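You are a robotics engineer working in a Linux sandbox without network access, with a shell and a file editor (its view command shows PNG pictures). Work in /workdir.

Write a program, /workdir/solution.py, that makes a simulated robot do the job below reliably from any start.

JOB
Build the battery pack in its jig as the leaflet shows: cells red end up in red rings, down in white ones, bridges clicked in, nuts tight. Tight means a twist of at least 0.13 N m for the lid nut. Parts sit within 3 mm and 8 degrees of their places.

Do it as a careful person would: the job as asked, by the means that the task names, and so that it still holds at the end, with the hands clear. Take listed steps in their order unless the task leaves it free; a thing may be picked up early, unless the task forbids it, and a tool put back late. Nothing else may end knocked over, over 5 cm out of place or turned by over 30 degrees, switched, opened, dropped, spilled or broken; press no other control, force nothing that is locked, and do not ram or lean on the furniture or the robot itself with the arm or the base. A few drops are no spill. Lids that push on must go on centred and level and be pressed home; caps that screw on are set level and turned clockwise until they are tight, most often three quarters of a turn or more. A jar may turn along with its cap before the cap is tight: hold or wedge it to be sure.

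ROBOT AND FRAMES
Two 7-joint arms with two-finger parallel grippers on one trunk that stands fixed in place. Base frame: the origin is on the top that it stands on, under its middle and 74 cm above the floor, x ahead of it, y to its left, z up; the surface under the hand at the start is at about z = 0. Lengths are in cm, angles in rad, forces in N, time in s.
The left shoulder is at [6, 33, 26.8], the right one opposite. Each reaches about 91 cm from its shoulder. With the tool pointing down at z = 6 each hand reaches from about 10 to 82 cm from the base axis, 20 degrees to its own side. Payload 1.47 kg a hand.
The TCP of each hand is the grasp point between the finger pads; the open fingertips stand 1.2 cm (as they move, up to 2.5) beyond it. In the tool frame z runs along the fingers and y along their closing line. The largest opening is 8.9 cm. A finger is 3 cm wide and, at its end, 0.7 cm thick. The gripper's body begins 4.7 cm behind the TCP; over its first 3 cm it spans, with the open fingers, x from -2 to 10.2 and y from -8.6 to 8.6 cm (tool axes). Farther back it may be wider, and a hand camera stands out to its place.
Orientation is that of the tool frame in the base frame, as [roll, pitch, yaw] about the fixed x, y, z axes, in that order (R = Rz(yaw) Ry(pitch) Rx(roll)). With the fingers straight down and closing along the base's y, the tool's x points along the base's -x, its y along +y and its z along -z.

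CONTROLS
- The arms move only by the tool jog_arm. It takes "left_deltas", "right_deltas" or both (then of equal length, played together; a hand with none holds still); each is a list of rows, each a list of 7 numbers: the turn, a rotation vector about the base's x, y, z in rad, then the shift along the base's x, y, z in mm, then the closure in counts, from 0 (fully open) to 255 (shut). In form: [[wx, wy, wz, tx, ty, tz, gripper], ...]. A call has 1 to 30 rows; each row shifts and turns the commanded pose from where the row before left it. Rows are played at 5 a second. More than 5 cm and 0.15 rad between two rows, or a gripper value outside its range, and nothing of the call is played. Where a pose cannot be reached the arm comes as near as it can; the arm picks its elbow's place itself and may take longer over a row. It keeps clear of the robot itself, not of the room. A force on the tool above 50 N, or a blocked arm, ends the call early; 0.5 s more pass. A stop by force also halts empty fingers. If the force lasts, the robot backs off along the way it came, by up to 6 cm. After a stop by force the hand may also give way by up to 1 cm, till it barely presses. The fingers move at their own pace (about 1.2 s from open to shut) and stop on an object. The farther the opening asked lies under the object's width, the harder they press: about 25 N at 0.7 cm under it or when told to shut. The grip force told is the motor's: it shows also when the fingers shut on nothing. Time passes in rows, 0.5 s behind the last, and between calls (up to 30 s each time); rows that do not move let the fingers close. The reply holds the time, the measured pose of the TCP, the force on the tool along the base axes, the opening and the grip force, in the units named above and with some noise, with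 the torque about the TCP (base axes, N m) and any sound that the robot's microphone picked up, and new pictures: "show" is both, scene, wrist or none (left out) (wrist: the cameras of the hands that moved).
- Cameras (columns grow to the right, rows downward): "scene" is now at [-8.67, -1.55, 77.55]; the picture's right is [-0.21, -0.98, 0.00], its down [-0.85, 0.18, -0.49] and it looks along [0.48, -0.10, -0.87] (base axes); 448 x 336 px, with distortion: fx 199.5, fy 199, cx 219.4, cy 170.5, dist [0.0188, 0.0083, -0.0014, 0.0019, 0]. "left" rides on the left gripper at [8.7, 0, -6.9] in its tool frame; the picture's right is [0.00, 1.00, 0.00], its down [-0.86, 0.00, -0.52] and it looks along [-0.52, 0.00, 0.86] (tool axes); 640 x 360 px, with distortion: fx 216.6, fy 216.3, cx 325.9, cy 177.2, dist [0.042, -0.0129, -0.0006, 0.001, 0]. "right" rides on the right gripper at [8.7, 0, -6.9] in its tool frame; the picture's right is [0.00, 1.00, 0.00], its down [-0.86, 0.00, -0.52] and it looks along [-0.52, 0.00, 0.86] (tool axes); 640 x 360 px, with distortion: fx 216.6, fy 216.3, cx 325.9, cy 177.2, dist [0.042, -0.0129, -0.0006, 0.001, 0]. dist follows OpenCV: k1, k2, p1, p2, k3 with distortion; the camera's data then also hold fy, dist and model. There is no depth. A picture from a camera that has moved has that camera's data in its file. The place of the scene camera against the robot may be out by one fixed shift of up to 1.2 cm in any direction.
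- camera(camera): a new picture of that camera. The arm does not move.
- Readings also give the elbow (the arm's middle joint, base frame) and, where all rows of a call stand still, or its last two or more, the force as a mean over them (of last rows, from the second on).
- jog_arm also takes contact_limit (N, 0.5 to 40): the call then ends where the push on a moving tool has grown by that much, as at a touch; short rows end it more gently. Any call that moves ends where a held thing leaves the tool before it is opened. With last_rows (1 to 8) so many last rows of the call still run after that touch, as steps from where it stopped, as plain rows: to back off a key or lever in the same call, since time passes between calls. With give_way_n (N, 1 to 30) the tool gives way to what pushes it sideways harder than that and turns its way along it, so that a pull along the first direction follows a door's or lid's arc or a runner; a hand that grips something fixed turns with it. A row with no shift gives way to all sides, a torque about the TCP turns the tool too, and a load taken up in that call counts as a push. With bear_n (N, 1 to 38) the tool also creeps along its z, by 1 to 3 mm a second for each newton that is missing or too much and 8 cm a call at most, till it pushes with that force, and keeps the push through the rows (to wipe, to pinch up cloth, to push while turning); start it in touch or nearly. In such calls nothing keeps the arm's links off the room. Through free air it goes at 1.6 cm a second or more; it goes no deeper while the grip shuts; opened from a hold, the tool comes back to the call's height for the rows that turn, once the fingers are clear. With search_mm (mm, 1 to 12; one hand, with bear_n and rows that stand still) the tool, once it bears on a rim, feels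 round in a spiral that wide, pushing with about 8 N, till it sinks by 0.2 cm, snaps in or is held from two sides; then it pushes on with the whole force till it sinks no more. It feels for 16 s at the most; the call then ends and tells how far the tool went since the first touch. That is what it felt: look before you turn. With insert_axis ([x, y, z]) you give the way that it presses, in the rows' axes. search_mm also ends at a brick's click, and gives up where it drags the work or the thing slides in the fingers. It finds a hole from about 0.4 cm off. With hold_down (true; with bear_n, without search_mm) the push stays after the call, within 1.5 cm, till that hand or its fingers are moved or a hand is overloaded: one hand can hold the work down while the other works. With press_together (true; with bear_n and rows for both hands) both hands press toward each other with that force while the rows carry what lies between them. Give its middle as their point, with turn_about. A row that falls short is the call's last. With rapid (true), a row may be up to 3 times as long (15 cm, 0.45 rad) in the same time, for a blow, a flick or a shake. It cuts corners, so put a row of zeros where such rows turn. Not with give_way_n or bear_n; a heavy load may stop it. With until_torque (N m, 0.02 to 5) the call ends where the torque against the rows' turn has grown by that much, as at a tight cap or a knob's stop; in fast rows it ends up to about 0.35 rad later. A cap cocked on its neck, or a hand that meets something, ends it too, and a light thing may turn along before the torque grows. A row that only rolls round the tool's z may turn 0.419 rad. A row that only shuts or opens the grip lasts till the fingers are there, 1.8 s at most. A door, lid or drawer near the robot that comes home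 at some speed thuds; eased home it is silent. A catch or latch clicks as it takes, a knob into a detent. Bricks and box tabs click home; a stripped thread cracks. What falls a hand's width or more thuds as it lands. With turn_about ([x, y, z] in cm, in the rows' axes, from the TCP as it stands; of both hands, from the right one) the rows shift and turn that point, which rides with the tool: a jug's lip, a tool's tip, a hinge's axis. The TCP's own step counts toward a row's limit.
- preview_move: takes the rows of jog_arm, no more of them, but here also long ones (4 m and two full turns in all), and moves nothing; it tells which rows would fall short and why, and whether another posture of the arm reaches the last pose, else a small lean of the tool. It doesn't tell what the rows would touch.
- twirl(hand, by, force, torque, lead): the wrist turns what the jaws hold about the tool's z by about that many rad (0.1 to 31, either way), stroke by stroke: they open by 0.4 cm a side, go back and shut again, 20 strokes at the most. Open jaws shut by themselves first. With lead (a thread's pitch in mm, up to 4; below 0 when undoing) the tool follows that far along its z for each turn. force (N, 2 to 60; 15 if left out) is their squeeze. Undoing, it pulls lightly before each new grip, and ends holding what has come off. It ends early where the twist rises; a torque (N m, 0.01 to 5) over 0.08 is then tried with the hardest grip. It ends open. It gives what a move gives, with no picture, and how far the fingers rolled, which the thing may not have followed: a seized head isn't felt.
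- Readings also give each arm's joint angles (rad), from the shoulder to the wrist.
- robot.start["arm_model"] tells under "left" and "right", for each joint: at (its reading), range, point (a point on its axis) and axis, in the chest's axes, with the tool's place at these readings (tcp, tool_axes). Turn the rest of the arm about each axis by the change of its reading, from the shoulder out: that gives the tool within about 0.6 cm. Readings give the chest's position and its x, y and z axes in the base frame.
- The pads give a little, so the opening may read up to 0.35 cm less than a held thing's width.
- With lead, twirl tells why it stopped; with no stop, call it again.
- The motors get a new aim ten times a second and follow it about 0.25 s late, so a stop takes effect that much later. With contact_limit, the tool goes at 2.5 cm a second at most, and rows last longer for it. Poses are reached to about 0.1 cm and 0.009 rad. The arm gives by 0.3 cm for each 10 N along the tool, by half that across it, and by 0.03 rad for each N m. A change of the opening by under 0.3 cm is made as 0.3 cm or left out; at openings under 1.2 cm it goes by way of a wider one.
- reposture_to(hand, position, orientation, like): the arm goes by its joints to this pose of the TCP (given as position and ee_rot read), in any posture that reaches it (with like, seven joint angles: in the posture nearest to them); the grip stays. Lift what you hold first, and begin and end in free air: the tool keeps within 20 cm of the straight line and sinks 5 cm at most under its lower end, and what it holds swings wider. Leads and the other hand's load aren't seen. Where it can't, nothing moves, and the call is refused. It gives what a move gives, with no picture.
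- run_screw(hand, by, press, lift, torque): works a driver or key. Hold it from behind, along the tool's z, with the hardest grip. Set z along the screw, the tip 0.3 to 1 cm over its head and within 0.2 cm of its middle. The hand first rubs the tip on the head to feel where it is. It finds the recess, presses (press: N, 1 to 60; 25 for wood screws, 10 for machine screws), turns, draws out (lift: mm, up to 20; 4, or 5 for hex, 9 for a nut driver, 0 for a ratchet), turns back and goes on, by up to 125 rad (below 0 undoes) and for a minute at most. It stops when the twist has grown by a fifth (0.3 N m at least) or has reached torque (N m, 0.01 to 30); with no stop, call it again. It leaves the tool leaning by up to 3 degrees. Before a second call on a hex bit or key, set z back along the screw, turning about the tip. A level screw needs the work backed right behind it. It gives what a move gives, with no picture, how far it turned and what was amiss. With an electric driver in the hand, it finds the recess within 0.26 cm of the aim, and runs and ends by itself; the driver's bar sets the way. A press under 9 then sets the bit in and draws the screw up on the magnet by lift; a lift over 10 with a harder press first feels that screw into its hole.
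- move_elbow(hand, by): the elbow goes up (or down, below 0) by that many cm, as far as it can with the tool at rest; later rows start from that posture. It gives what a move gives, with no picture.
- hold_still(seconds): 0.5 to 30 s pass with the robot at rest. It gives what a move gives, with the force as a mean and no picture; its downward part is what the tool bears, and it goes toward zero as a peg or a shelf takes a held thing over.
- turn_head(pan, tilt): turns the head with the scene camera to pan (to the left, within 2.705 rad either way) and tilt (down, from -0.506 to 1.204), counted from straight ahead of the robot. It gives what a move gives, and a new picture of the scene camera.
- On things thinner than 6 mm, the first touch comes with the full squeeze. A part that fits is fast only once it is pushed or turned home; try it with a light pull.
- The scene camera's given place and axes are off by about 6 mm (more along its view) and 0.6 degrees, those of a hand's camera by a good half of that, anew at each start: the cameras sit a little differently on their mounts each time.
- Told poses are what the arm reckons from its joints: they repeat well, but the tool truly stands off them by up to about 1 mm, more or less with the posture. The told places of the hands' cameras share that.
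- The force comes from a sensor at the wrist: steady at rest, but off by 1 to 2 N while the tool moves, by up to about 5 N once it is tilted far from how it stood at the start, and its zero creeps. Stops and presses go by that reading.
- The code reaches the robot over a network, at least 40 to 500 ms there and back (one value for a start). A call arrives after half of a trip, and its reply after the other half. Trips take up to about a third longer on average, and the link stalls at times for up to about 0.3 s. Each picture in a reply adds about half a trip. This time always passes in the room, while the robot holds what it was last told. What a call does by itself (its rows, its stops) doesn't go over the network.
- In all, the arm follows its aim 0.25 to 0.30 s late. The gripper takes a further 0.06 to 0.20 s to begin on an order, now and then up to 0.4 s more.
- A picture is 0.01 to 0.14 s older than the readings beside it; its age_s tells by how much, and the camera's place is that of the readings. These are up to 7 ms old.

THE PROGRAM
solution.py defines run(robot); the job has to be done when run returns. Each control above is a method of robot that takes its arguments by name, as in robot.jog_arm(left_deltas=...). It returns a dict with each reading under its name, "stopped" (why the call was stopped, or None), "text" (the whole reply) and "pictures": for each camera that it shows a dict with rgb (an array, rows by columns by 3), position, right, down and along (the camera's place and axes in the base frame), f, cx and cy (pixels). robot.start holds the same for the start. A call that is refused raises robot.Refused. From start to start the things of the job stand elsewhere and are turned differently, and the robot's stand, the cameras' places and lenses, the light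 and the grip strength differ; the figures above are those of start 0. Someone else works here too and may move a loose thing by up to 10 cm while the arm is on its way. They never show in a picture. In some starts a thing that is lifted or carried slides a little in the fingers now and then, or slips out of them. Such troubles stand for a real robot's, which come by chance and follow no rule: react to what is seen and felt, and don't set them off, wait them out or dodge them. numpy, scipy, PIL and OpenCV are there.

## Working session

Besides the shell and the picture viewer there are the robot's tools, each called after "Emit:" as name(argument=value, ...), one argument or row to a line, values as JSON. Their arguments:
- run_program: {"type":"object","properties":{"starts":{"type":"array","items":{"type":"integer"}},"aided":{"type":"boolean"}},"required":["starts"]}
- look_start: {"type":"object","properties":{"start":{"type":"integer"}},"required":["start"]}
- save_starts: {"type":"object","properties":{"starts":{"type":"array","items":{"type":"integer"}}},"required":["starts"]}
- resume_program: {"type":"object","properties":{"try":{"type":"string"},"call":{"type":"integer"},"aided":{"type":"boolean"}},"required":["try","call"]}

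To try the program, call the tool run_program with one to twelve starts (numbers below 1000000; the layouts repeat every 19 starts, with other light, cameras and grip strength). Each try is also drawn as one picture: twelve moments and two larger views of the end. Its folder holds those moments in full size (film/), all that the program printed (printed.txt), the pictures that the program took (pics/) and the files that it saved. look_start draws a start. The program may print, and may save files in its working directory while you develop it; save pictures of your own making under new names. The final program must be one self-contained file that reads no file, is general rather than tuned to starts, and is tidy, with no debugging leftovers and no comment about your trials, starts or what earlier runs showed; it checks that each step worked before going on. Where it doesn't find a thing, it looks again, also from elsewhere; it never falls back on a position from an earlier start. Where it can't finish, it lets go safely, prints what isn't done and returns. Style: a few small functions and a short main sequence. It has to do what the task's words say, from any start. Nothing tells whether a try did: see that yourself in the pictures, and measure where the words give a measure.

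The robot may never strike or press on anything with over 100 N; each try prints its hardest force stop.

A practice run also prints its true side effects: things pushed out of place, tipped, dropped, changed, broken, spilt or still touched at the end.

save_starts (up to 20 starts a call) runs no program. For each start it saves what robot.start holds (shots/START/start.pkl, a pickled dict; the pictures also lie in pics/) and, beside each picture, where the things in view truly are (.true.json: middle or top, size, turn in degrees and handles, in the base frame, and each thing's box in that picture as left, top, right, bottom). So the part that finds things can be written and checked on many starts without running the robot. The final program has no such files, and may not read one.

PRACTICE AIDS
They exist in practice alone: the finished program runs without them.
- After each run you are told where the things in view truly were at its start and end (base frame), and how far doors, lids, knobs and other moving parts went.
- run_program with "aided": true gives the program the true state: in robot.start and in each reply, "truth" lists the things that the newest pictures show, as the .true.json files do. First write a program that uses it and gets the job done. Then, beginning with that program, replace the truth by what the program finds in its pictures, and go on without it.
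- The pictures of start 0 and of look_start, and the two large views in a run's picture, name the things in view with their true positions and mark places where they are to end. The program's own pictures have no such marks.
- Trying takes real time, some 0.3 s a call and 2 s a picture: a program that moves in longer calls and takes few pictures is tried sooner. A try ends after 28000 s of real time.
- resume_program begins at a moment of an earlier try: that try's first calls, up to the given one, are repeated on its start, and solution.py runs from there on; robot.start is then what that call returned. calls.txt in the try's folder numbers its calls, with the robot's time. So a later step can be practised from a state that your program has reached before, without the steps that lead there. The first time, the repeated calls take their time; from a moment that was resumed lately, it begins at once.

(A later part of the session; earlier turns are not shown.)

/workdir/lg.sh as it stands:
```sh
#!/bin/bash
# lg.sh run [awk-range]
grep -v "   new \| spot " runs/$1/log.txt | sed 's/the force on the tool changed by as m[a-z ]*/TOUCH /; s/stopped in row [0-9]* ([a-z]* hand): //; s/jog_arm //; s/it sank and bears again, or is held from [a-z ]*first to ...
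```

Emit:
run_program(
  starts=[2001,2006,2007,2009,2012,2013,2016,3002,3004,3007,3009,3016],
  aided=true,
)

```text
start 2001: the program ran to its end; ended at 1120 s after 259 calls; force stops 0; side effects: pack cell5 is still touched; picture: runs/024_start2001/film.png
truly, at the start (base frame, cm): pack cell middle [20.5, 12.4, 3.3], turned 21.0 degrees; pack cell middle [27.3, 7.5, 4.1], turned -90.0 degrees; pack cell middle [27.3, 3.0, 4.1], turned -90.0 degrees; pack cell middle [32.8, 12.0, 4.1], turned -90.0 degrees; pack cell middle [32.8, 7.5, 4.1], turned -90.0 degrees; pack cell middle [32.8, 3.0, 4.1], turned -90.0 degrees; upper cell holder middle [44.4, 6.0, 2.1], turned 91.0 degrees; protection board middle [34.3, -26.5, 2.9], turned -90.0 degrees; pack lid middle [42.2, -35.4, 1.4], turned 89.0 degrees; contact bridge middle [15.3, -19.1, 0.7], turned 71.0 degrees; contact bridge middle [23.8, -15.5, 1.5], turned 1.0 degrees; contact bridge middle [24.3, -9.6, 1.5], turned 72.0 degrees; lid nut middle [42.1, -13.8, 1.5], turned 63.0 degrees; lid nut middle [40.2, -21.2, 1.5], turned -162.0 degrees; battery pack leaflet middle [60.8, -17.6, 13.3], turned -91.0 degrees; lower cell holder middle [33.5, -9.5, 6.1], turned -90.0 degrees
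truly, at the end (base frame, cm): 
Trying again: the held thing left the tool.
Trying again: the held thing left the tool.
Trying again: the held thing left the tool.
Trying again: the held thing left the tool.
Trying again: stopped in row 4 (left hand): the force on the tool changed by as much as was asked.
Trying again: the cell is not where it was.
Trying again: the cell is not where it was.
Trying again: the cell is not in the hand as it was.
Trying again: there is no place to set the cell down.
Trying again: there is no place to set the cell down.
Trying again: there is no place to set the cell down.
Trying again: there is no place to set the cell down.
Trying again: there is no place to set the cell down.
Trying again: there is no place to set the cell down.
Trying again: there is no place to set the cell down.
Trying again: there is no place to set the cell down.
Trying again: there is no place to set the cell down.
Trying again: there is no place to set the cell down.
Trying again: there is no place to set the cell down.
Trying again: there is no place to set the cell down.
Stopped because the cell could not be fitted. Not done: upper holder, lid, board, cell, bridge, nut, tightening the nuts.
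Trying again: there is no place to set the cell down.
Trying again: there is no place to set the cell down.
Trying again: there is no place to set the cell down.
real 2090 built 4

start 2006: the program ran to its end; ended at 937 s after 277 calls; force stops 0; side effects: none; picture: runs/024_start2006/film.png
truly, at the start (base frame, cm): pack cell middle [12.0, 20.2, 3.3], turned -12.0 degrees; pack cell middle [27.3, 17.5, 4.1], turned -90.0 degrees; pack cell middle [27.3, 13.0, 4.1], turned -90.0 degrees; pack cell middle [32.8, 22.0, 4.1], turned -90.0 degrees; pack cell middle [32.8, 17.5, 4.1], turned -90.0 degrees; pack cell middle [32.8, 13.0, 4.1], turned -90.0 degrees; upper cell holder middle [42.4, 22.7, 2.1], turned 80.0 degrees; protection board middle [34.3, -16.5, 2.9], turned -90.0 degrees; pack lid middle [41.5, -16.5, 1.5], turned -90.0 degrees; contact bridge middle [19.3, -20.1, 0.9], turned 106.0 degrees; contact bridge middle [24.1, -15.2, 1.5], turned 72.0 degrees; contact bridge middle [26.1, 2.7, 1.5], turned 170.0 degrees; lid nut middle [42.0, 7.3, 1.5], turned -93.0 degrees; lid nut middle [39.2, -7.1, 1.5], turned 99.0 degrees; battery pack leaflet middle [62.7, 0.3, 13.3], turned -89.0 degrees; lower cell holder middle [33.5, 0.5, 6.1], turned -90.0 degrees
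truly, at the end (base frame, cm): pack cell middle [31.8, -2.1, 4.5], turned -20.0 degrees; pack cell middle [35.3, -2.1, 4.5], turned -7.0 degrees; pack cell middle [31.8, 0.5, 4.5], turned -92.0 degrees; pack cell middle [35.2, 3.1, 4.5], turned -85.0 degrees; pack cell middle [31.7, 3.1, 4.5], turned -104.0 degrees; pack cell middle [35.3, 0.6, 4.5], turned 135.0 degrees; upper cell holder middle [42.4, 22.7, 2.1], turned 80.0 degrees; protection board middle [34.3, -16.5, 2.9], turned -90.0 degrees; pack lid middle [41.5, -16.5, 1.5], turned -90.0 degrees; contact bridge middle [19.3, -20.1, 0.9], turned 106.0 degrees; contact bridge middle [24.1, -15.2, 1.5], turned 72.0 degrees; contact bridge middle [26.1, 2.7, 1.5], turned 170.0 degrees; lid nut middle [42.0, 7.3, 1.5], turned -93.0 degrees; lid nut middle [39.2, -7.1, 1.5], turned 99.0 degrees; red work t-shirt middle [32.7, -46.2, 4.4], its own corners (two of the hem, then the upper outer ends) [[23.4, -47.0, 0.3], [33.7, -44.4, 0.2], [24.6, -58.7, 1.2], [25.9, -40.3, 0.1]], the middle of its top edge [43.6, -49.3, 0.4], 12% lying open
Trying again: the held thing left the tool.
Trying again: the held thing left the tool.
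Trying again: the held thing left the tool.
Trying again: the held thing left the tool.
Trying again: the held thing left the tool.
Trying again: the cell is not where it was.
Trying again: the held thing left the tool.
The pack is built.
real 1802 built 6

start 2007: the program ran to its end; ended at 1075 s after 302 calls; force stops 0; side effects: none; picture: runs/024_start2007/film.png
truly, at the start (base frame, cm): pack cell middle [22.0, 18.2, 4.1], turned 107.0 degrees; pack cell middle [22.3, 7.5, 4.1], turned -90.0 degrees; pack cell middle [22.3, 3.0, 4.1], turned -90.0 degrees; pack cell middle [27.8, 12.0, 4.1], turned -90.0 degrees; pack cell middle [27.8, 7.5, 4.1], turned -90.0 degrees; pack cell middle [27.8, 3.0, 4.1], turned -90.0 degrees; upper cell holder middle [37.3, 9.2, 2.1], turned 115.0 degrees; protection board middle [29.3, -26.5, 2.9], turned -90.0 degrees; pack lid middle [38.3, -34.8, 1.5], turned 96.0 degrees; contact bridge middle [19.7, -36.9, 1.5], turned -138.0 degrees; contact bridge middle [19.8, -14.3, 1.5], turned 16.0 degrees; contact bridge middle [7.2, -7.5, 0.7], turned 27.0 degrees; lid nut middle [38.1, -19.6, 1.5], turned -75.0 degrees; lid nut middle [36.6, -25.7, 1.5], turned 165.0 degrees; battery pack leaflet middle [55.2, -21.1, 13.3], turned -88.0 degrees; lower cell holder middle [28.5, -9.5, 6.1], turned -90.0 degrees
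truly, at the end (base frame, cm): pack cell middle [26.8, -12.1, 4.5], turned 73.0 degrees; pack cell middle [37.5, -6.5, 1.7], turned 30.0 degrees; pack cell middle [30.2, -6.9, 4.5], turned -120.0 degrees; pack cell middle [26.8, -9.4, 4.5], turned -90.0 degrees; pack cell middle [26.8, -6.9, 4.5], turned -104.0 degrees; pack cell middle [30.2, -9.4, 4.5], turned -119.0 degrees; upper cell holder middle [37.3, 9.2, 2.1], turned 115.0 degrees; protection board middle [29.3, -26.5, 2.9], turned -90.0 degrees; pack lid middle [38.3, -34.8, 1.5], turned 96.0 degrees; contact bridge middle [19.7, -36.9, 1.5], turned -138.0 degrees; contact bridge middle [19.8, -14.3, 1.5], turned 16.0 degrees; contact bridge middle [6.1, -8.1, 0.7], turned 25.0 degrees; lid nut middle [38.1, -19.6, 1.5], turned -75.0 degrees; lid nut middle [36.6, -25.7, 1.5], turned 165.0 degrees; battery pack leaflet middle [55.2, -21.1, 13.3], turned -88.0 degrees; red work t-shirt middle [27.7, -56.2, 4.4], its own corners (two of the hem, then the upper outer ends) [[18.4, -57.0, 0.3], [28.7, -54.4, 0.2], [19.6, -68.7, 1.2], [20.9, -50.3, 0.1]], the middle of its top edge [38.6, -59.4, 0.4], 12% lying open
Trying again: the held thing left the tool.
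Trying again: the held thing left the tool.
Trying again: the held thing left the tool.
Trying again: the held thing left the tool.
Trying again: the held thing left the tool.
Stopped because the cell could not be fitted. Not done: upper holder, lid, board, cell, bridge, nut, tightening the nuts.
real 2191 built 5

start 2009: the program ran to its end; ended at 969 s after 257 calls; force stops 0; side effects: none; picture: runs/024_start2009/film.png
truly, at the start (base frame, cm): pack cell middle [23.4, 14.7, 4.1], turned -96.0 degrees; pack cell middle [27.3, 12.5, 4.1], turned -90.0 degrees; pack cell middle [27.3, 8.0, 4.1], turned -90.0 degrees; pack cell middle [32.8, 17.0, 4.1], turned -90.0 degrees; pack cell middle [32.8, 12.5, 4.1], turned -90.0 degrees; pack cell middle [32.8, 8.0, 4.1], turned -90.0 degrees; upper cell holder middle [39.6, 17.8, 2.1], turned 88.0 degrees; protection board middle [34.3, -21.5, 2.9], turned -90.0 degrees; pack lid middle [35.7, -32.6, 1.5], turned 180.0 degrees; contact bridge middle [26.8, -4.3, 1.5], turned -155.0 degrees; contact bridge middle [27.3, -19.7, 1.5], turned -90.0 degrees; contact bridge middle [28.4, -24.6, 1.5], turned -9.0 degrees; lid nut middle [44.6, -1.5, 1.5], turned -8.0 degrees; lid nut middle [41.7, -7.1, 1.5], turned -90.0 degrees; lower cell holder middle [33.5, -4.5, 6.1], turned -90.0 degrees; battery assembly jig middle [33.5, -4.5, 1.1], turned -90.0 degrees
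truly, at the end (base frame, cm): pack cell middle [31.8, -7.1, 4.5], turned -127.0 degrees; pack cell middle [35.3, -7.1, 4.5], turned -105.0 degrees; pack cell middle [35.3, -4.5, 4.5], turned 18.0 degrees; pack cell middle [35.2, -1.8, 4.5], turned -101.0 degrees; pack cell middle [31.7, -1.9, 4.5], turned -103.0 degrees; pack cell middle [31.8, -4.5, 4.5], turned -105.0 degrees; upper cell holder middle [39.6, 17.8, 2.1], turned 88.0 degrees; protection board middle [34.3, -21.5, 2.9], turned -90.0 degrees; pack lid middle [35.7, -32.6, 1.5], turned 180.0 degrees; contact bridge middle [26.8, -4.3, 1.5], turned -155.0 degrees; contact bridge middle [27.3, -19.7, 1.5], turned -90.0 degrees; contact bridge middle [28.4, -24.6, 1.5], turned -9.0 degrees; lid nut middle [44.6, -1.5, 1.5], turned -8.0 degrees; lid nut middle [41.7, -7.1, 1.5], turned -90.0 degrees; red work t-shirt middle [32.7, -51.2, 4.4], its own corners (two of the hem, then the upper outer ends) [[23.3, -52.0, 0.3], [33.7, -49.4, 0.2], [24.6, -63.7, 1.2], [25.9, -45.3, 0.1]], the middle of its top edge [43.6, -54.4, 0.4], 12% lying open
Trying again: the held thing left the tool.
Trying again: the held thing left the tool.
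Trying again: the held thing left the tool.
Trying again: the held thing left the tool.
Trying again: the held thing left the tool.
Trying again: the held thing left the tool.
Trying again: stopped in row 4 (right hand): the held thing left the tool.
The pack is built.
real 1878 built 6

start 2012: the program ran to its end; ended at 1211 s after 302 calls; force stops 0; side effects: none; picture: runs/024_start2012/film.png
truly, at the start (base frame, cm): pack cell middle [14.4, 9.5, 3.3], turned 157.0 degrees; pack cell middle [27.3, 7.5, 4.1], turned -90.0 degrees; pack cell middle [27.3, 3.0, 4.1], turned -90.0 degrees; pack cell middle [32.8, 12.0, 4.1], turned -90.0 degrees; pack cell middle [32.8, 7.5, 4.1], turned -90.0 degrees; pack cell middle [32.8, 3.0, 4.1], turned -90.0 degrees; upper cell holder middle [40.6, 13.4, 2.1], turned 109.0 degrees; protection board middle [34.3, -26.5, 2.9], turned -90.0 degrees; pack lid middle [43.4, -32.5, 1.5], turned -80.0 degrees; contact bridge middle [24.9, -11.0, 1.5], turned -50.0 degrees; contact bridge middle [27.9, -32.3, 1.5], turned -45.0 degrees; contact bridge middle [19.4, -30.2, 0.7], turned -157.0 degrees; lid nut middle [39.6, -3.8, 1.5], turned 153.0 degrees; lid nut middle [41.4, -18.0, 1.5], turned 30.0 degrees; lower cell holder middle [33.5, -9.5, 6.1], turned -90.0 degrees; battery assembly jig middle [33.5, -9.5, 1.1], turned -90.0 degrees
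truly, at the end (base frame, cm): pack cell middle [31.8, -12.1, 4.5], turned -150.0 degrees; pack cell middle [35.3, -9.5, 4.5], turned 146.0 degrees; pack cell middle [31.7, -9.5, 4.5], turned -64.0 degrees; pack cell middle [35.3, -12.0, 4.5], turned 171.0 degrees; pack cell middle [31.8, -6.9, 4.5], turned -108.0 degrees; pack cell middle [35.3, -6.9, 4.5], turned -89.0 degrees; upper cell holder middle [40.7, 13.4, 2.1], turned 109.0 degrees; protection board middle [34.3, -26.5, 2.9], turned -90.0 degrees; pack lid middle [43.4, -32.5, 1.5], turned -80.0 degrees; contact bridge middle [24.9, -11.0, 1.5], turned -50.0 degrees; contact bridge middle [27.9, -32.3, 1.5], turned -45.0 degrees; contact bridge middle [18.9, -30.4, 0.7], turned -148.0 degrees; lid nut middle [39.6, -3.8, 1.5], turned 153.0 degrees; lid nut middle [41.4, -18.0, 1.5], turned 30.0 degrees; red work t-shirt middle [32.7, -56.2, 4.4], its own corners (two of the hem, then the upper outer ends) [[23.4, -57.0, 0.3], [33.7, -54.4, 0.2], [24.6, -68.7, 1.2], [25.9, -50.3, 0.1]], the middle of its top edge [43.6, -59.3, 0.4], 12% lying open
Trying again: the held thing left the tool.
Trying again: the held thing left the tool.
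Trying again: the held thing left the tool.
Trying again: stopped in row 14 (left hand): the held thing left the tool.
Trying again: the held thing left the tool.
Trying again: the held thing left the tool.
Trying again: stopped in row 5 (right hand): the held thing left the tool.
The pack is built.
real 2344 built 6

start 2013: the program ran to its end; ended at 864 s after 222 calls; force stops 0; side effects: none; picture: runs/024_start2013/film.png
truly, at the start (base frame, cm): pack cell middle [26.3, 30.3, 4.1], turned 65.0 degrees; pack cell middle [27.3, 17.5, 4.1], turned -90.0 degrees; pack cell middle [27.3, 13.0, 4.1], turned -90.0 degrees; pack cell middle [32.8, 22.0, 4.1], turned -90.0 degrees; pack cell middle [32.8, 17.5, 4.1], turned -90.0 degrees; pack cell middle [32.8, 13.0, 4.1], turned -90.0 degrees; upper cell holder middle [42.1, 15.4, 2.1], turned 127.0 degrees; protection board middle [34.3, -16.5, 2.9], turned -90.0 degrees; pack lid middle [41.5, -16.5, 1.5], turned -90.0 degrees; contact bridge middle [14.5, -14.0, 0.7], turned -29.0 degrees; contact bridge middle [20.0, -0.5, 0.7], turned -179.0 degrees; contact bridge middle [21.8, -23.9, 1.2], turned -68.0 degrees; lid nut middle [43.0, 2.7, 1.5], turned 86.0 degrees; lid nut middle [42.9, -5.3, 1.5], turned -56.0 degrees; lower cell holder middle [33.5, 0.5, 6.1], turned -90.0 degrees; battery assembly jig middle [33.5, 0.5, 1.1], turned -90.0 degrees
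truly, at the end (base frame, cm): pack cell middle [31.7, -2.1, 4.5], turned -131.0 degrees; pack cell middle [31.8, 0.1, 8.6], turned 5.0 degrees; pack cell middle [31.7, 0.5, 4.5], turned -76.0 degrees; pack cell middle [35.2, 3.1, 4.5], turned -134.0 degrees; pack cell middle [31.7, 3.1, 4.5], turned -104.0 degrees; pack cell middle [35.2, 0.5, 4.5], turned 111.0 degrees; upper cell holder middle [42.1, 15.4, 2.1], turned 127.0 degrees; protection board middle [34.3, -16.5, 2.9], turned -90.0 degrees; pack lid middle [41.5, -16.5, 1.5], turned -90.0 degrees; contact bridge middle [14.5, -14.0, 0.7], turned -29.0 degrees; contact bridge middle [20.0, -0.5, 0.7], turned -179.0 degrees; contact bridge middle [21.8, -23.9, 1.2], turned -68.0 degrees; lid nut middle [43.0, 2.7, 1.5], turned 86.0 degrees; lid nut middle [42.9, -5.3, 1.5], turned -56.0 degrees; red work t-shirt middle [32.7, -46.2, 4.4], its own corners (two of the hem, then the upper outer ends) [[23.3, -47.0, 0.3], [33.7, -44.4, 0.2], [24.6, -58.7, 1.2], [25.9, -40.3, 0.1]], the middle of its top edge [43.6, -49.4, 0.4], 12% lying open
Trying again: the held thing left the tool.
Trying again: the held thing left the tool.
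Trying again: the held thing left the tool.
Trying again: the held thing left the tool.
Trying again: the cell is not where it was.
Trying again: the held thing left the tool.
Trying again: the cell is not where it was.
Trying again: reposture_to was refused: it found no way there.
Stopped because the cell could not be fitted. Not done: upper holder, lid, board, cell, bridge, nut, tightening the nuts.
real 1700 built 5

start 2016: the program ran to its end; ended at 986 s after 294 calls; force stops 0; side effects: none; picture: runs/024_start2016/film.png
truly, at the start (base frame, cm): pack cell middle [19.0, 25.0, 0.9], turned 0.0 degrees; pack cell middle [22.3, 7.5, 4.1], turned -90.0 degrees; pack cell middle [22.3, 3.0, 4.1], turned -90.0 degrees; pack cell middle [27.8, 12.0, 4.1], turned -90.0 degrees; pack cell middle [27.8, 7.5, 4.1], turned -90.0 degrees; pack cell middle [27.8, 3.0, 4.1], turned -90.0 degrees; upper cell holder middle [37.4, 18.3, 2.1], turned -98.0 degrees; protection board middle [29.5, -38.3, 1.9], turned 93.0 degrees; pack lid middle [36.5, -26.5, 1.5], turned -90.0 degrees; contact bridge middle [19.9, -22.8, 1.5], turned -166.0 degrees; contact bridge middle [8.8, -13.7, 0.7], turned 134.0 degrees; contact bridge middle [24.4, -37.0, 1.5], turned 77.0 degrees; lid nut middle [34.6, -1.2, 1.5], turned -77.0 degrees; lid nut middle [35.1, -16.2, 1.5], turned -151.0 degrees; battery pack leaflet middle [55.8, -6.2, 13.3], turned -97.0 degrees; lower cell holder middle [28.5, -9.5, 6.1], turned -90.0 degrees
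truly, at the end (base frame, cm): pack cell middle [30.3, -9.5, 4.5], turned 16.0 degrees; pack cell middle [26.8, -12.1, 4.5], turned -158.0 degrees; pack cell middle [26.7, -9.5, 4.5], turned -90.0 degrees; pack cell middle [30.2, -6.9, 4.5], turned -96.0 degrees; pack cell middle [26.8, -6.9, 4.5], turned -104.0 degrees; pack cell middle [30.3, -12.1, 4.5], turned -172.0 degrees; upper cell holder middle [37.4, 18.3, 2.1], turned -98.0 degrees; protection board middle [29.5, -38.3, 1.9], turned 93.0 degrees; pack lid middle [36.5, -26.5, 1.5], turned -90.0 degrees; contact bridge middle [19.9, -22.8, 1.5], turned -166.0 degrees; contact bridge middle [8.8, -13.7, 0.7], turned 134.0 degrees; contact bridge middle [24.4, -37.0, 1.5], turned 77.0 degrees; lid nut middle [34.6, -1.2, 1.5], turned -77.0 degrees; lid nut middle [35.8, -16.8, 1.5], turned -150.0 degrees; red work t-shirt middle [27.7, -56.2, 4.4], its own corners (two of the hem, then the upper outer ends) [[18.4, -57.0, 0.3], [28.7, -54.4, 0.2], [19.6, -68.7, 1.2], [20.9, -50.3, 0.1]], the middle of its top edge [38.6, -59.4, 0.4], 12% lying open; yellow bench cloth middle [48.8, 59.5, 2.4], its own corners [[55.2, 62.3, 0.2], [55.7, 53.5, 2.1], [42.9, 52.1, 1.4], [55.3, 70.6, 0.1]], 17% lying open
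Trying again: the held thing left the tool.
Trying again: the held thing left the tool.
Trying again: the held thing left the tool.
Trying again: the held thing left the tool.
Trying again: the held thing left the tool.
Trying again: stopped in row 8 (left hand): the held thing left the tool.
The pack is built.
real 1983 built 6

start 3002: the program ran to its end; ended at 1673 s after 477 calls; force stops 0; side effects: none; picture: runs/024_start3002/film.png
truly, at the start (base frame, cm): pack cell middle [25.2, 19.0, 4.1], turned 61.0 degrees; pack cell middle [27.3, 12.5, 4.1], turned -90.0 degrees; pack cell middle [27.3, 8.0, 4.1], turned -90.0 degrees; pack cell middle [32.8, 17.0, 4.1], turned -90.0 degrees; pack cell middle [32.8, 12.5, 4.1], turned -90.0 degrees; pack cell middle [32.8, 8.0, 4.1], turned -90.0 degrees; upper cell holder middle [39.0, 10.4, 2.1], turned 84.0 degrees; protection board middle [32.3, -31.1, 2.3], turned 76.0 degrees; pack lid middle [43.9, -20.8, 1.5], turned -101.0 degrees; contact bridge middle [31.2, -14.6, 1.5], turned -136.0 degrees; contact bridge middle [22.3, -10.8, 1.5], turned -168.0 degrees; contact bridge middle [24.0, -33.0, 1.5], turned -73.0 degrees; lid nut middle [45.4, -4.5, 1.5], turned -10.0 degrees; lid nut middle [41.7, -7.1, 1.5], turned -90.0 degrees; lower cell holder middle [33.5, -4.5, 6.1], turned -90.0 degrees; battery pack leaflet middle [60.8, -7.6, 13.3], turned -86.0 degrees
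truly, at the end (base frame, cm): pack cell middle [31.8, -4.5, 4.5], turned -91.0 degrees; upper cell holder middle [33.6, -4.5, 8.0], turned 90.0 degrees; protection board middle [33.6, -4.5, 10.3], turned -89.0 degrees; pack lid middle [33.6, -4.5, 10.1], turned -90.0 degrees; lid nut middle [33.5, 0.7, 11.5], turned 33.0 degrees; lid nut middle [33.6, -9.7, 11.5], turned -79.0 degrees; red work t-shirt middle [32.7, -51.2, 4.4], its own corners (two of the hem, then the upper outer ends) [[23.3, -52.0, 0.3], [33.7, -49.4, 0.2], [24.6, -63.7, 1.2], [25.9, -45.3, 0.1]], the middle of its top edge [43.6, -54.4, 0.4], 12% lying open
Trying again: the held thing left the tool.
Trying again: stopped in row 8 (left hand): the held thing left the tool.
Trying again: the held thing left the tool.
Trying again: the fingers missed the bridge.
Trying again: the held thing left the tool.
Trying again: the held thing left the tool.
Trying again: the held thing left the tool.
Trying again: the held thing left the tool.
Trying again: the held thing left the tool.
Trying again: the held thing left the tool.
The pack is built.
real 3470 built 14

start 3004: the program ran to its end; ended at 1641 s after 449 calls; force stops 0; side effects: none; picture: runs/024_start3004/film.png
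truly, at the start (base frame, cm): pack cell middle [19.0, 24.9, 0.9], turned 0.0 degrees; pack cell middle [22.3, 7.5, 4.1], turned -90.0 degrees; pack cell middle [22.3, 3.0, 4.1], turned -90.0 degrees; pack cell middle [27.8, 12.0, 4.1], turned -90.0 degrees; pack cell middle [27.8, 7.5, 4.1], turned -90.0 degrees; pack cell middle [27.8, 3.0, 4.1], turned -90.0 degrees; upper cell holder middle [37.4, 18.3, 2.1], turned -98.0 degrees; protection board middle [29.5, -38.3, 1.9], turned 93.0 degrees; pack lid middle [36.5, -26.5, 1.5], turned -90.0 degrees; contact bridge middle [19.9, -22.8, 1.5], turned -166.0 degrees; contact bridge middle [8.8, -13.7, 0.7], turned 134.0 degrees; contact bridge middle [24.4, -37.0, 1.5], turned 77.0 degrees; lid nut middle [34.6, -1.2, 1.5], turned -77.0 degrees; lid nut middle [35.1, -16.2, 1.5], turned -151.0 degrees; battery pack leaflet middle [55.8, -6.2, 13.3], turned -97.0 degrees; lower cell holder middle [28.5, -9.5, 6.1], turned -90.0 degrees
truly, at the end (base frame, cm): pack cell middle [30.3, -9.5, 4.5], turned -90.0 degrees; pack cell middle [26.8, -6.9, 4.5], turned -91.0 degrees; pack cell middle [30.3, -6.9, 4.5], turned -89.0 degrees; pack cell middle [30.3, -12.1, 4.5], turned -122.0 degrees; upper cell holder middle [28.5, -9.5, 8.0], turned -90.0 degrees; protection board middle [28.5, -9.5, 10.3], turned -91.0 degrees; pack lid middle [28.5, -9.5, 10.1], turned -90.0 degrees; contact bridge middle [28.5, -12.1, 8.4], turned -90.0 degrees; contact bridge middle [28.5, -6.9, 8.4], turned 91.0 degrees; contact bridge middle [28.5, -9.5, 8.4], turned 91.0 degrees; lid nut middle [28.5, -4.3, 11.5], turned 34.0 degrees; lid nut middle [28.5, -14.7, 11.5], turned 105.0 degrees; red work t-shirt middle [27.7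, -56.2, 4.4], its own corners (two of the hem, then the upper outer ends) [[18.3, -57.0, 0.3], [28.7, -54.4, 0.2], [19.6, -68.7, 1.2], [20.9, -50.3, 0.1]], the middle of its top edge [38.6, -59.4, 0.4], 12% lying open; yellow bench cloth middle [48.8, 59.5, 2.4], its own corners [[55.2, 62.3, 0.2], [55.7, 53.5, 2.1], [42.9, 52.1, 1.4], [55.3, 70.6, 0.1]], 17% lying open
Trying again: the held thing left the tool.
Trying again: the held thing left the tool.
Trying again: the held thing left the tool.
Trying again: the held thing left the tool.
Trying again: the held thing left the tool.
Trying again: stopped in row 4 (left hand): the held thing left the tool.
Trying again: stopped in row 8 (left hand): the held thing left the tool.
Trying again: there is no way to take the lid.
The pack is built.
real 3582 built 14

start 3007: the program ran to its end; ended at 1255 s after 348 calls; force stops 0; side effects: none; picture: runs/024_start3007/film.png
truly, at the start (base frame, cm): pack cell middle [24.0, 11.6, 4.1], turned -124.0 degrees; pack cell middle [27.3, 7.5, 4.1], turned -90.0 degrees; pack cell middle [27.3, 3.0, 4.1], turned -90.0 degrees; pack cell middle [32.8, 12.0, 4.1], turned -90.0 degrees; pack cell middle [32.8, 7.5, 4.1], turned -90.0 degrees; pack cell middle [32.8, 3.0, 4.1], turned -90.0 degrees; upper cell holder middle [37.6, 20.7, 2.0], turned 150.0 degrees; protection board middle [34.3, -26.5, 2.9], turned -90.0 degrees; pack lid middle [43.2, -25.6, 1.5], turned -63.0 degrees; contact bridge middle [24.4, -16.9, 1.5], turned -84.0 degrees; contact bridge middle [25.9, -21.6, 1.5], turned -100.0 degrees; contact bridge middle [24.5, -10.6, 1.5], turned 74.0 degrees; lid nut middle [43.8, -5.1, 1.5], turned 162.0 degrees; lid nut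 middle [42.3, -14.7, 1.5], turned 101.0 degrees; lower cell holder middle [33.5, -9.5, 6.1], turned -90.0 degrees; battery assembly jig middle [33.5, -9.5, 1.1], turned -90.0 degrees
truly, at the end (base frame, cm): pack cell middle [31.8, -12.1, 4.5], turned -125.0 degrees; pack cell middle [31.8, -9.5, 4.5], turned -77.0 degrees; pack cell middle [35.3, -12.1, 4.4], turned -105.0 degrees; pack cell middle [31.8, -7.0, 4.5], turned -105.0 degrees; upper cell holder middle [33.6, -9.5, 7.9], turned 90.0 degrees; protection board middle [33.6, -9.5, 10.3], turned -90.0 degrees; pack lid middle [33.6, -9.6, 10.1], turned -90.0 degrees; contact bridge middle [33.6, -9.5, 8.4], turned -89.0 degrees; contact bridge middle [33.6, -6.9, 8.4], turned -90.0 degrees; contact bridge middle [33.6, -12.1, 8.4], turned 90.0 degrees; lid nut middle [33.5, -4.3, 11.5], turned -133.0 degrees; lid nut middle [33.5, -14.7, 11.5], turned -23.0 degrees; red work t-shirt middle [32.7, -56.2, 4.4], its own corners (two of the hem, then the upper outer ends) [[23.3, -57.0, 0.3], [33.7, -54.4, 0.2], [24.6, -68.7, 1.2], [25.9, -50.3, 0.1]], the middle of its top edge [43.6, -59.4, 0.4], 12% lying open
Trying again: the held thing left the tool.
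Trying again: the held thing left the tool.
Trying again: stopped in row 14 (left hand): the force on the tool changed by as much as was asked.
Trying again: the held thing left the tool.
Trying again: the held thing left the tool.
Trying again: the held thing left the tool.
The pack is built.
real 2837 built 14

start 3009: the program ran to its end; ended at 1686 s after 487 calls; force stops 0; side effects: none; picture: runs/024_start3009/film.png
truly, at the start (base frame, cm): pack cell middle [22.6, 33.2, 4.1], turned 140.0 degrees; pack cell middle [27.3, 22.5, 4.1], turned -90.0 degrees; pack cell middle [27.3, 18.0, 4.1], turned -90.0 degrees; pack cell middle [32.8, 27.0, 4.1], turned -90.0 degrees; pack cell middle [32.8, 22.5, 4.1], turned -90.0 degrees; pack cell middle [32.8, 18.0, 4.1], turned -90.0 degrees; upper cell holder middle [40.5, 31.5, 2.1], turned -111.0 degrees; protection board middle [34.3, -11.5, 2.9], turned -90.0 degrees; pack lid middle [43.9, -8.8, 1.5], turned -101.0 degrees; contact bridge middle [25.5, -12.0, 1.5], turned 25.0 degrees; contact bridge middle [21.8, -20.8, 1.2], turned 55.0 degrees; contact bridge middle [16.0, 6.6, 0.7], turned 27.0 degrees; lid nut middle [47.2, 2.8, 0.7], turned 179.0 degrees; lid nut middle [41.7, 2.9, 1.5], turned -90.0 degrees; battery pack leaflet middle [60.1, 6.0, 13.3], turned -89.0 degrees; lower cell holder middle [33.5, 5.5, 6.1], turned -90.0 degrees
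truly, at the end (base frame, cm): pack cell middle [35.3, 5.5, 4.5], turned 45.0 degrees; pack cell middle [31.8, 2.9, 4.5], turned -107.0 degrees; pack cell middle [35.3, 8.1, 4.5], turned -104.0 degrees; pack cell middle [35.3, 2.9, 4.4], turned -121.0 degrees; upper cell holder middle [33.5, 5.5, 8.1], turned -90.0 degrees; protection board middle [33.6, 5.3, 10.5], turned -90.0 degrees; pack lid middle [33.6, 5.4, 10.3], turned -90.0 degrees; contact bridge middle [33.5, 2.8, 8.5], turned -90.0 degrees; contact bridge middle [33.5, 8.0, 8.8], turned 90.0 degrees; contact bridge middle [33.5, 5.4, 8.6], turned 90.0 degrees; lid nut middle [33.5, 0.2, 11.4], turned 161.0 degrees; lid nut middle [40.1, 14.2, 1.5], turned -46.0 degrees; red work t-shirt middle [32.7, -41.2, 4.4], its own corners (two of the hem, then the upper outer ends) [[23.3, -42.0, 0.3], [33.7, -39.4, 0.2], [24.6, -53.7, 1.2], [25.9, -35.3, 0.1]], the middle of its top edge [43.6, -44.4, 0.4], 12% lying open
Trying again: the held thing left the tool.
Trying again: the fingers missed the bridge.
Trying again: the held thing left the tool.
Trying again: the held thing left the tool.
Trying again: the held thing left the tool.
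Trying again: a bridge did not click in.
Trying again: the held thing left the tool.
Trying again: the held thing left the tool.
Trying again: the held thing left the tool.
Trying again: the held thing left the tool.
Trying again: the grip shut on nothing.
Trying again: the grip shut on nothing.
Trying again: the grip shut on nothing.
Stopped because a nut did not get tight. Not done: tightening the nuts.
real 3532 built 14

start 3016: the program ran to its end; ended at 1619 s after 438 calls; force stops 0; side effects: none; picture: runs/024_start3016/film.png
truly, at the start (base frame, cm): pack cell middle [23.4, 14.7, 4.1], turned -96.0 degrees; pack cell middle [27.3, 12.5, 4.1], turned -90.0 degrees; pack cell middle [27.3, 8.0, 4.1], turned -90.0 degrees; pack cell middle [32.8, 17.0, 4.1], turned -90.0 degrees; pack cell middle [32.8, 12.5, 4.1], turned -90.0 degrees; pack cell middle [32.8, 8.0, 4.1], turned -90.0 degrees; upper cell holder middle [39.6, 17.8, 2.1], turned 88.0 degrees; protection board middle [34.3, -21.5, 2.9], turned -90.0 degrees; pack lid middle [35.7, -32.6, 1.5], turned 180.0 degrees; contact bridge middle [26.8, -4.3, 1.5], turned -155.0 degrees; contact bridge middle [27.3, -19.7, 1.5], turned -90.0 degrees; contact bridge middle [28.4, -24.6, 1.5], turned -9.0 degrees; lid nut middle [44.6, -1.5, 1.5], turned -8.0 degrees; lid nut middle [41.7, -7.1, 1.5], turned -90.0 degrees; lower cell holder middle [33.5, -4.5, 6.1], turned -90.0 degrees; battery pack leaflet middle [59.9, -0.8, 13.3], turned -91.0 degrees
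truly, at the end (base frame, cm): pack cell middle [35.3, -4.5, 4.4], turned -109.0 degrees; pack cell middle [31.8, -7.1, 4.5], turned -106.0 degrees; pack cell middle [31.8, -4.5, 4.5], turned -89.0 degrees; pack cell middle [35.2, -1.9, 4.4], turned -119.0 degrees; pack cell middle [31.8, -1.9, 4.5], turned -106.0 degrees; pack cell middle [35.3, -7.1, 4.4], turned -93.0 degrees; upper cell holder middle [33.5, -4.5, 7.9], turned 90.0 degrees; protection board middle [33.5, -4.5, 10.3], turned -90.0 degrees; pack lid middle [33.6, -4.5, 10.1], turned -90.0 degrees; contact bridge middle [33.6, -7.1, 8.4], turned 90.0 degrees; contact bridge middle [33.5, -1.9, 8.4], turned 91.0 degrees; contact bridge middle [33.6, -4.5, 8.4], turned -90.0 degrees; lid nut middle [33.5, 0.7, 11.5], turned 66.0 degrees; lid nut middle [33.5, -9.7, 11.5], turned 46.0 degrees; red work t-shirt middle [32.7, -51.2, 4.4], its own corners (two of the hem, then the upper outer ends) [[23.3, -52.0, 0.3], [33.7, -49.4, 0.2], [24.6, -63.7, 1.2], [25.9, -45.3, 0.1]], the middle of its top edge [43.6, -54.4, 0.4], 12% lying open
Trying again: the held thing left the tool.
Trying again: the held thing left the tool.
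Trying again: the held thing left the tool.
Trying again: the held thing left the tool.
Trying again: the fingers missed the lid.
Trying again: the held thing left the tool.
Trying again: stopped in row 20 (left hand): the held thing left the tool.
Trying again: the fingers missed the nut.
The pack is built.
real 3544 built 14
```

```bash
cd /workdir; F='reposture\|recover\|line_up T\|travel T\|lead_in\|search$\|regain\|line_up\|SEATED F\|plan None\|borne\|lower \|thud\|set_down$\|plan_handover None\|TOUCH \['; echo == 2001; ./lg.sh 024_start2001 | grep -v "$F" | grep -B14 -A1 -m1 "attempt TROUBLE.*not in the hand" | cut -c1-175; echo == 2007; ./lg.sh 024_start2007 | grep -v "$F\|grip \|inspect" | tail -22 | cut -c1-165
```

```text
== 2001
 958.1 #219 plan left cost 0.5 g0.0 w1.8 lean 0,0 yaw -30,-30 from [24.72 -3.43 4.05]
 962.6 #220 refresh True [0.1 0.02] [0.25, 0.15, 0.15, 0.5] cell [24.73 -3.53 4.05] t180 y-1.2
 971.9 #223 grip 1.81
 977.0 #225 inspect [ 0.01 -0.08 0. ] [ 0.11 -0.07 -0. ] [0.61, 0.59, 0.29, 0.26] cell [35.38 -6.84 16.74] t180 y150.3
 992.0 #230 SEATED True 0.65 0.89 cell [35.37 -6.86 4.45] t180 y-89.9
 992.0 #230 plan left cost 2.7 g0.0 w1.8 lean 0,0 yaw -45,-90 from [41.37 25.57 3.25]
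 997.7 #231 refresh TROUBLE the cell is not where it was
 997.7 #231 attempt TROUBLE the cell is not where it was
1031.3 #237 plan_handover left cost 6.1 g3.4 w1.8 lean 22,52 yaw 175,-93 from [38.28 -7.33 2.82]
1063.5 #239 refresh True [0. 0.] [0.0, 0.0, 0.07, 0.07] cell [38.28 -7.33 2.82] t68 y175.0
1071.2 #242 grip 1.81
1072.9 #243 hand_over
1079.7 #244 inspect TROUBLE the cell is not in the hand as it was
1079.7 #244 hand_over TROUBLE the cell is not in the hand as it was
1079.7 #244 attempt TROUBLE the cell is not in the hand as it was
1082.6 #245 set_down TROUBLE there is no place to set the cell down
== 2007
 751.8 #203 plan right cost 5.3 g3.4 w1.8 lean 0,0 yaw 120,120 from [37.47 -6.53 1.69]
 762.0 #204 refresh True [0.08 0. ] [0.63, 0.82, 0.82, 0.82] cell [37.52 -6.46 1.69] t90 y119.8 err [ 0.02 0.04 -0.01] t90 y30.0
 780.6 #211 plan right cost 5.3 g3.4 w1.8 lean 0,0 yaw 120,120 from [37.47 -6.53 1.69]
 790.0 #212 refresh True [0.08 0.01] [0.55, 0.83, 0.81, 0.82] cell [37.49 -6.48 1.69] t90 y120.3 err [-0.01 0.02 -0.01] t90 y30.0
 810.5 #221 plan right cost 5.3 g3.4 w1.8 lean 0,0 yaw 120,120 from [37.47 -6.53 1.69]
 820.5 #222 refresh True [0.12 0.01] [0.55, 0.82, 0.8, 0.82] cell [37.55 -6.49 1.69] t90 y120.5 err [ 0.05 0.01 -0.01] t90 y30.0
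 839.9 #230 plan right cost 5.3 g3.4 w1.8 lean 0,0 yaw 120,120 from [37.47 -6.53 1.69]
 849.5 #231 refresh True [0.07 0. ] [0.64, 0.83, 0.8, 0.82] cell [37.46 -6.47 1.69] t90 y120.2 err [-0.04 0.03 -0.01] t90 y30.0
 868.8 #239 plan right cost 5.3 g3.4 w1.8 lean 0,0 yaw 120,120 from [37.47 -6.53 1.69]
 879.0 #240 refresh True [0.08 0. ] [0.53, 0.83, 0.82, 0.83] cell [37.54 -6.5 1.69] t90 y120.0 err [ 0.04 0.1 -0.01] t90 y30.0
 898.4 #248 plan right cost 5.3 g3.4 w1.8 lean 0,0 yaw 120,120 from [37.47 -6.53 1.69]
 908.6 #249 refresh True [0.04 0. ] [0.55, 0.83, 0.82, 0.83] cell [37.51 -6.54 1.69] t90 y119.9 err [ 0.01 0.06 -0.01] t90 y30.0
 928.3 #257 plan right cost 5.3 g3.4 w1.8 lean 0,0 yaw 120,120 from [37.47 -6.53 1.69]
 937.8 #258 refresh True [0.13 0. ] [0.81, 0.81, 0.81, 0.82] cell [37.54 -6.42 1.69] t90 y120.0 err [ 0.04 0.08 -0.01] t90 y30.0
 957.3 #266 plan right cost 5.3 g3.4 w1.8 lean 0,0 yaw 120,120 from [37.47 -6.53 1.69]
 967.2 #267 refresh True [0.11 0. ] [0.59, 0.82, 0.81, 0.83] cell [37.48 -6.44 1.69] t90 y120.2 err [ 0.08 0.06 -0.01] t90 y30.0
 987.1 #275 plan right cost 5.3 g3.4 w1.8 lean 0,0 yaw 120,120 from [37.47 -6.53 1.69]
 996.8 #276 refresh True [0. 0.] [0.57, 0.82, 0.8, 0.83] cell [37.48 -6.53 1.69] t90 y119.8 err [-0.02 -0.03 -0.01] t90 y30.0
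1015.5 #283 plan right cost 5.3 g3.4 w1.8 lean 0,0 yaw 120,120 from [37.47 -6.53 1.69]
1024.0 #284 refresh True [0.06 0. ] [0.6, 0.81, 0.81, 0.82] cell [37.52 -6.51 1.69] t90 y120.0 err [ 0.02 0.09 -0.01] t90 y30.0
1042.1 #291 plan right cost 5.3 g3.4 w1.8 lean 0,0 yaw 120,120 from [37.47 -6.53 1.69]
1049.7 #292 refresh True [0.06 0. ] [0.55, 0.81, 0.81, 0.81] cell [37.45 -6.47 1.69] t90 y120.2 err [ 0.05 0.03 -0.01] t90 y30.0
```

```bash
cd /workdir; F='reposture\|recover\|line_up T\|travel T\|lead_in\|search$\|regain\|line_up\|plan None\|borne\|thud\|set_down$\|plan_handover None\|TOUCH \['; echo == 2013; ./lg.sh 024_start2013 | grep -v "$F\|grip \|inspect\|SEATED F" | tail -16 | cut -c1-165; echo == 3009; ./lg.sh 024_start3009 | grep -v "$F" | grep -B16 -A8 -m1 "did not click" | cut -c1-165
```

```text
== 2013
 800.8 #211 plan left cost 6.2 g0.8 w1.8 lean 47,45 yaw -99,-60 from [31.86 0.02 8.59]
 806.3 #212 refresh False [0.1 2.88] [0.27, 0.65, 0.72, 0.71] cell [31.94 -0.06 8.59] t90 y94.8 err [ 0.14 -0.16 -0.01] t90 y5.0
 806.3 #212 plan left cost 6.1 g0.8 w1.8 lean 47,45 yaw -100,-60 from [31.94 -0.06 8.59]
 813.1 #213 refresh True [0.02 0. ] [0.37, 0.61, 0.71, 0.71] cell [31.96 -0.08 8.59] t90 y94.6 err [ 0.16 -0.18 -0.01] t90 y5.0
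 813.1 #213 plan left cost 6.1 g0.8 w1.8 lean 47,45 yaw -100,-60 from [31.96 -0.08 8.59]
 819.6 #214 refresh True [0.04 0. ] [0.25, 0.63, 0.73, 0.72] cell [31.95 -0.04 8.59] t90 y94.8 err [ 0.15 -0.14 -0.01] t90 y5.0
 819.6 #214 plan left cost 6.0 g0.8 w1.8 lean 47,45 yaw -100,-60 from [31.95 -0.04 8.59]
 825.9 #215 refresh True [0.05 0. ] [0.3, 0.64, 0.71, 0.72] cell [31.93 0.01 8.59] t90 y94.7 err [ 0.13 -0.09 -0.01] t90 y5.0
 825.9 #215 plan left cost 6.1 g0.8 w1.8 lean 47,45 yaw -100,-60 from [31.93 0.01 8.59]
 832.1 #216 refresh True [0.05 0.01] [0.21, 0.62, 0.7, 0.72] cell [31.94 -0.04 8.59] t90 y95.0 err [ 0.14 -0.14 -0.01] t90 y5.0
 832.1 #216 plan left cost 6.0 g0.8 w1.8 lean 47,45 yaw -100,-60 from [31.94 -0.04 8.59]
 838.3 #217 refresh True [0.03 0.01] [0.33, 0.62, 0.7, 0.72] cell [31.93 -0.05 8.59] t90 y94.7 err [ 0.13 -0.15 -0.01] t90 y5.0
 838.3 #217 plan left cost 6.2 g0.8 w1.8 lean 47,45 yaw -100,-60 from [31.93 -0.05 8.59]
 844.2 #218 refresh True [0. 0.] [0.4, 0.56, 0.69, 0.72] cell [31.94 -0.05 8.59] t90 y94.7 err [ 0.14 -0.15 -0.01] t90 y5.0
 844.2 #218 plan left cost 6.2 g0.8 w1.8 lean 47,45 yaw -100,-60 from [31.94 -0.05 8.59]
 850.6 #219 refresh True [0.05 0.01] [0.38, 0.65, 0.72, 0.75] cell [31.94 -0.01 8.59] t90 y95.0 err [ 0.14 -0.11 -0.01] t90 y5.0
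== 3009
 819.2 #242 attempt TROUBLE the held thing left the tool
 851.3 #251 SEATED False 0.04 0.02 bridge [33.35 2.9 8.4 ] t0 y0.5 err [-0.15 -2.6 0. ] t0 y90.0
 851.3 #251 plan_handover right cost 10.1 g5.2 w1.4 lean 0,90 yaw 101,-180 from [25.76 -6.76 1.5 ]
 872.8 #252 refresh True [0.07 0. ] [0.4, 0.41, 0.4, 0.39] bridge [25.84 -6.78 1.5 ] t180 y101.4 err [ 0.04 -0.08 0. ] t180 y-169.0
 880.1 #255 grip 1.4
 881.5 #256 hand_over
 890.9 #258 inspect [0.11 0.15 0.01] [ 0.01 0.06 -0.04] [0.66, 0.39, 0.25, 0.21] bridge [43.95 0.63 27.01] t90 y179.6 err [-0.15 0.03 0.01] t90 y-1.0
 903.8 #262 grip 5.0
 928.1 #271 plan left cost 1.8 g0.0 w1.4 lean 0,0 yaw -150,-179 from [40.79 20.4 1.5 ]
 932.9 #272 refresh True [0.43 0.01] [0.25, 0.21, 0.88, 0.86] bridge [40.47 20.12 1.5 ] t0 y29.6 err [-0.23 0.02 0. ] t0 y-61.0
 941.3 #277 grip 1.4
 946.1 #279 inspect [-0.01 0.06 0. ] [ 0.02 -0.11 0.06] [0.76, 0.49, 0.18, 0.2] bridge [33.34 2.97 14.24] t0 y0.7 err [-0.26 0.07 0.04] t1 y-90.0
 952.4 #282 lower 0.38
 955.5 #284 lower 0.38
 972.6 #285 left {'bear_n': 9, 'search_mm': 5} None the left tool went since the first touch: [-0.12, 0.2, -0.25] [33.28 2.94 10.92] F [-0.8 0.2 7.7] w 1.4
 991.3 #287 left {'bear_n': 12, 'search_mm': 5} None the left tool went since the first touch: [-0.23, -0.29, 0.14] [33.12 2.58 11.03] F [2.3 5.8 4.8] w 1.4
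 997.2 #290 attempt TROUBLE a bridge did not click in
1026.4 #298 SEATED True 0.68 1.0 bridge [33.39 2.84 8.4 ] t0 y0.5 err [-0.21 0.04 -0.1 ] t0 y-89.0
1026.4 #298 press_in
1026.4 #298 plan left cost 0.8 g0.0 w0.0 lean 0,0 yaw -179,-179 from [33.39 2.84 8.4 ]
1042.1 #303 left {'bear_n': 28} None heard: snap [33.52 2.76 11.53] F [-7.7 8.9 28.5] w 0.0
1046.6 #305 press_in True
1046.6 #305 plan left cost 1.3 g0.0 w1.4 lean 0,0 yaw 90,91 from [ 34.29 -11.53 2.9 ]
1057.2 #307 refresh True [0.04 0.01] [0.68, 0.65, 0.88, 0.88] board [ 34.33 -11.54 2.9 ] t0 y-90.1 err [-0.07 -0.04 -0. ] t0 y-91.0
1062.3 #309 grip 1.4
```

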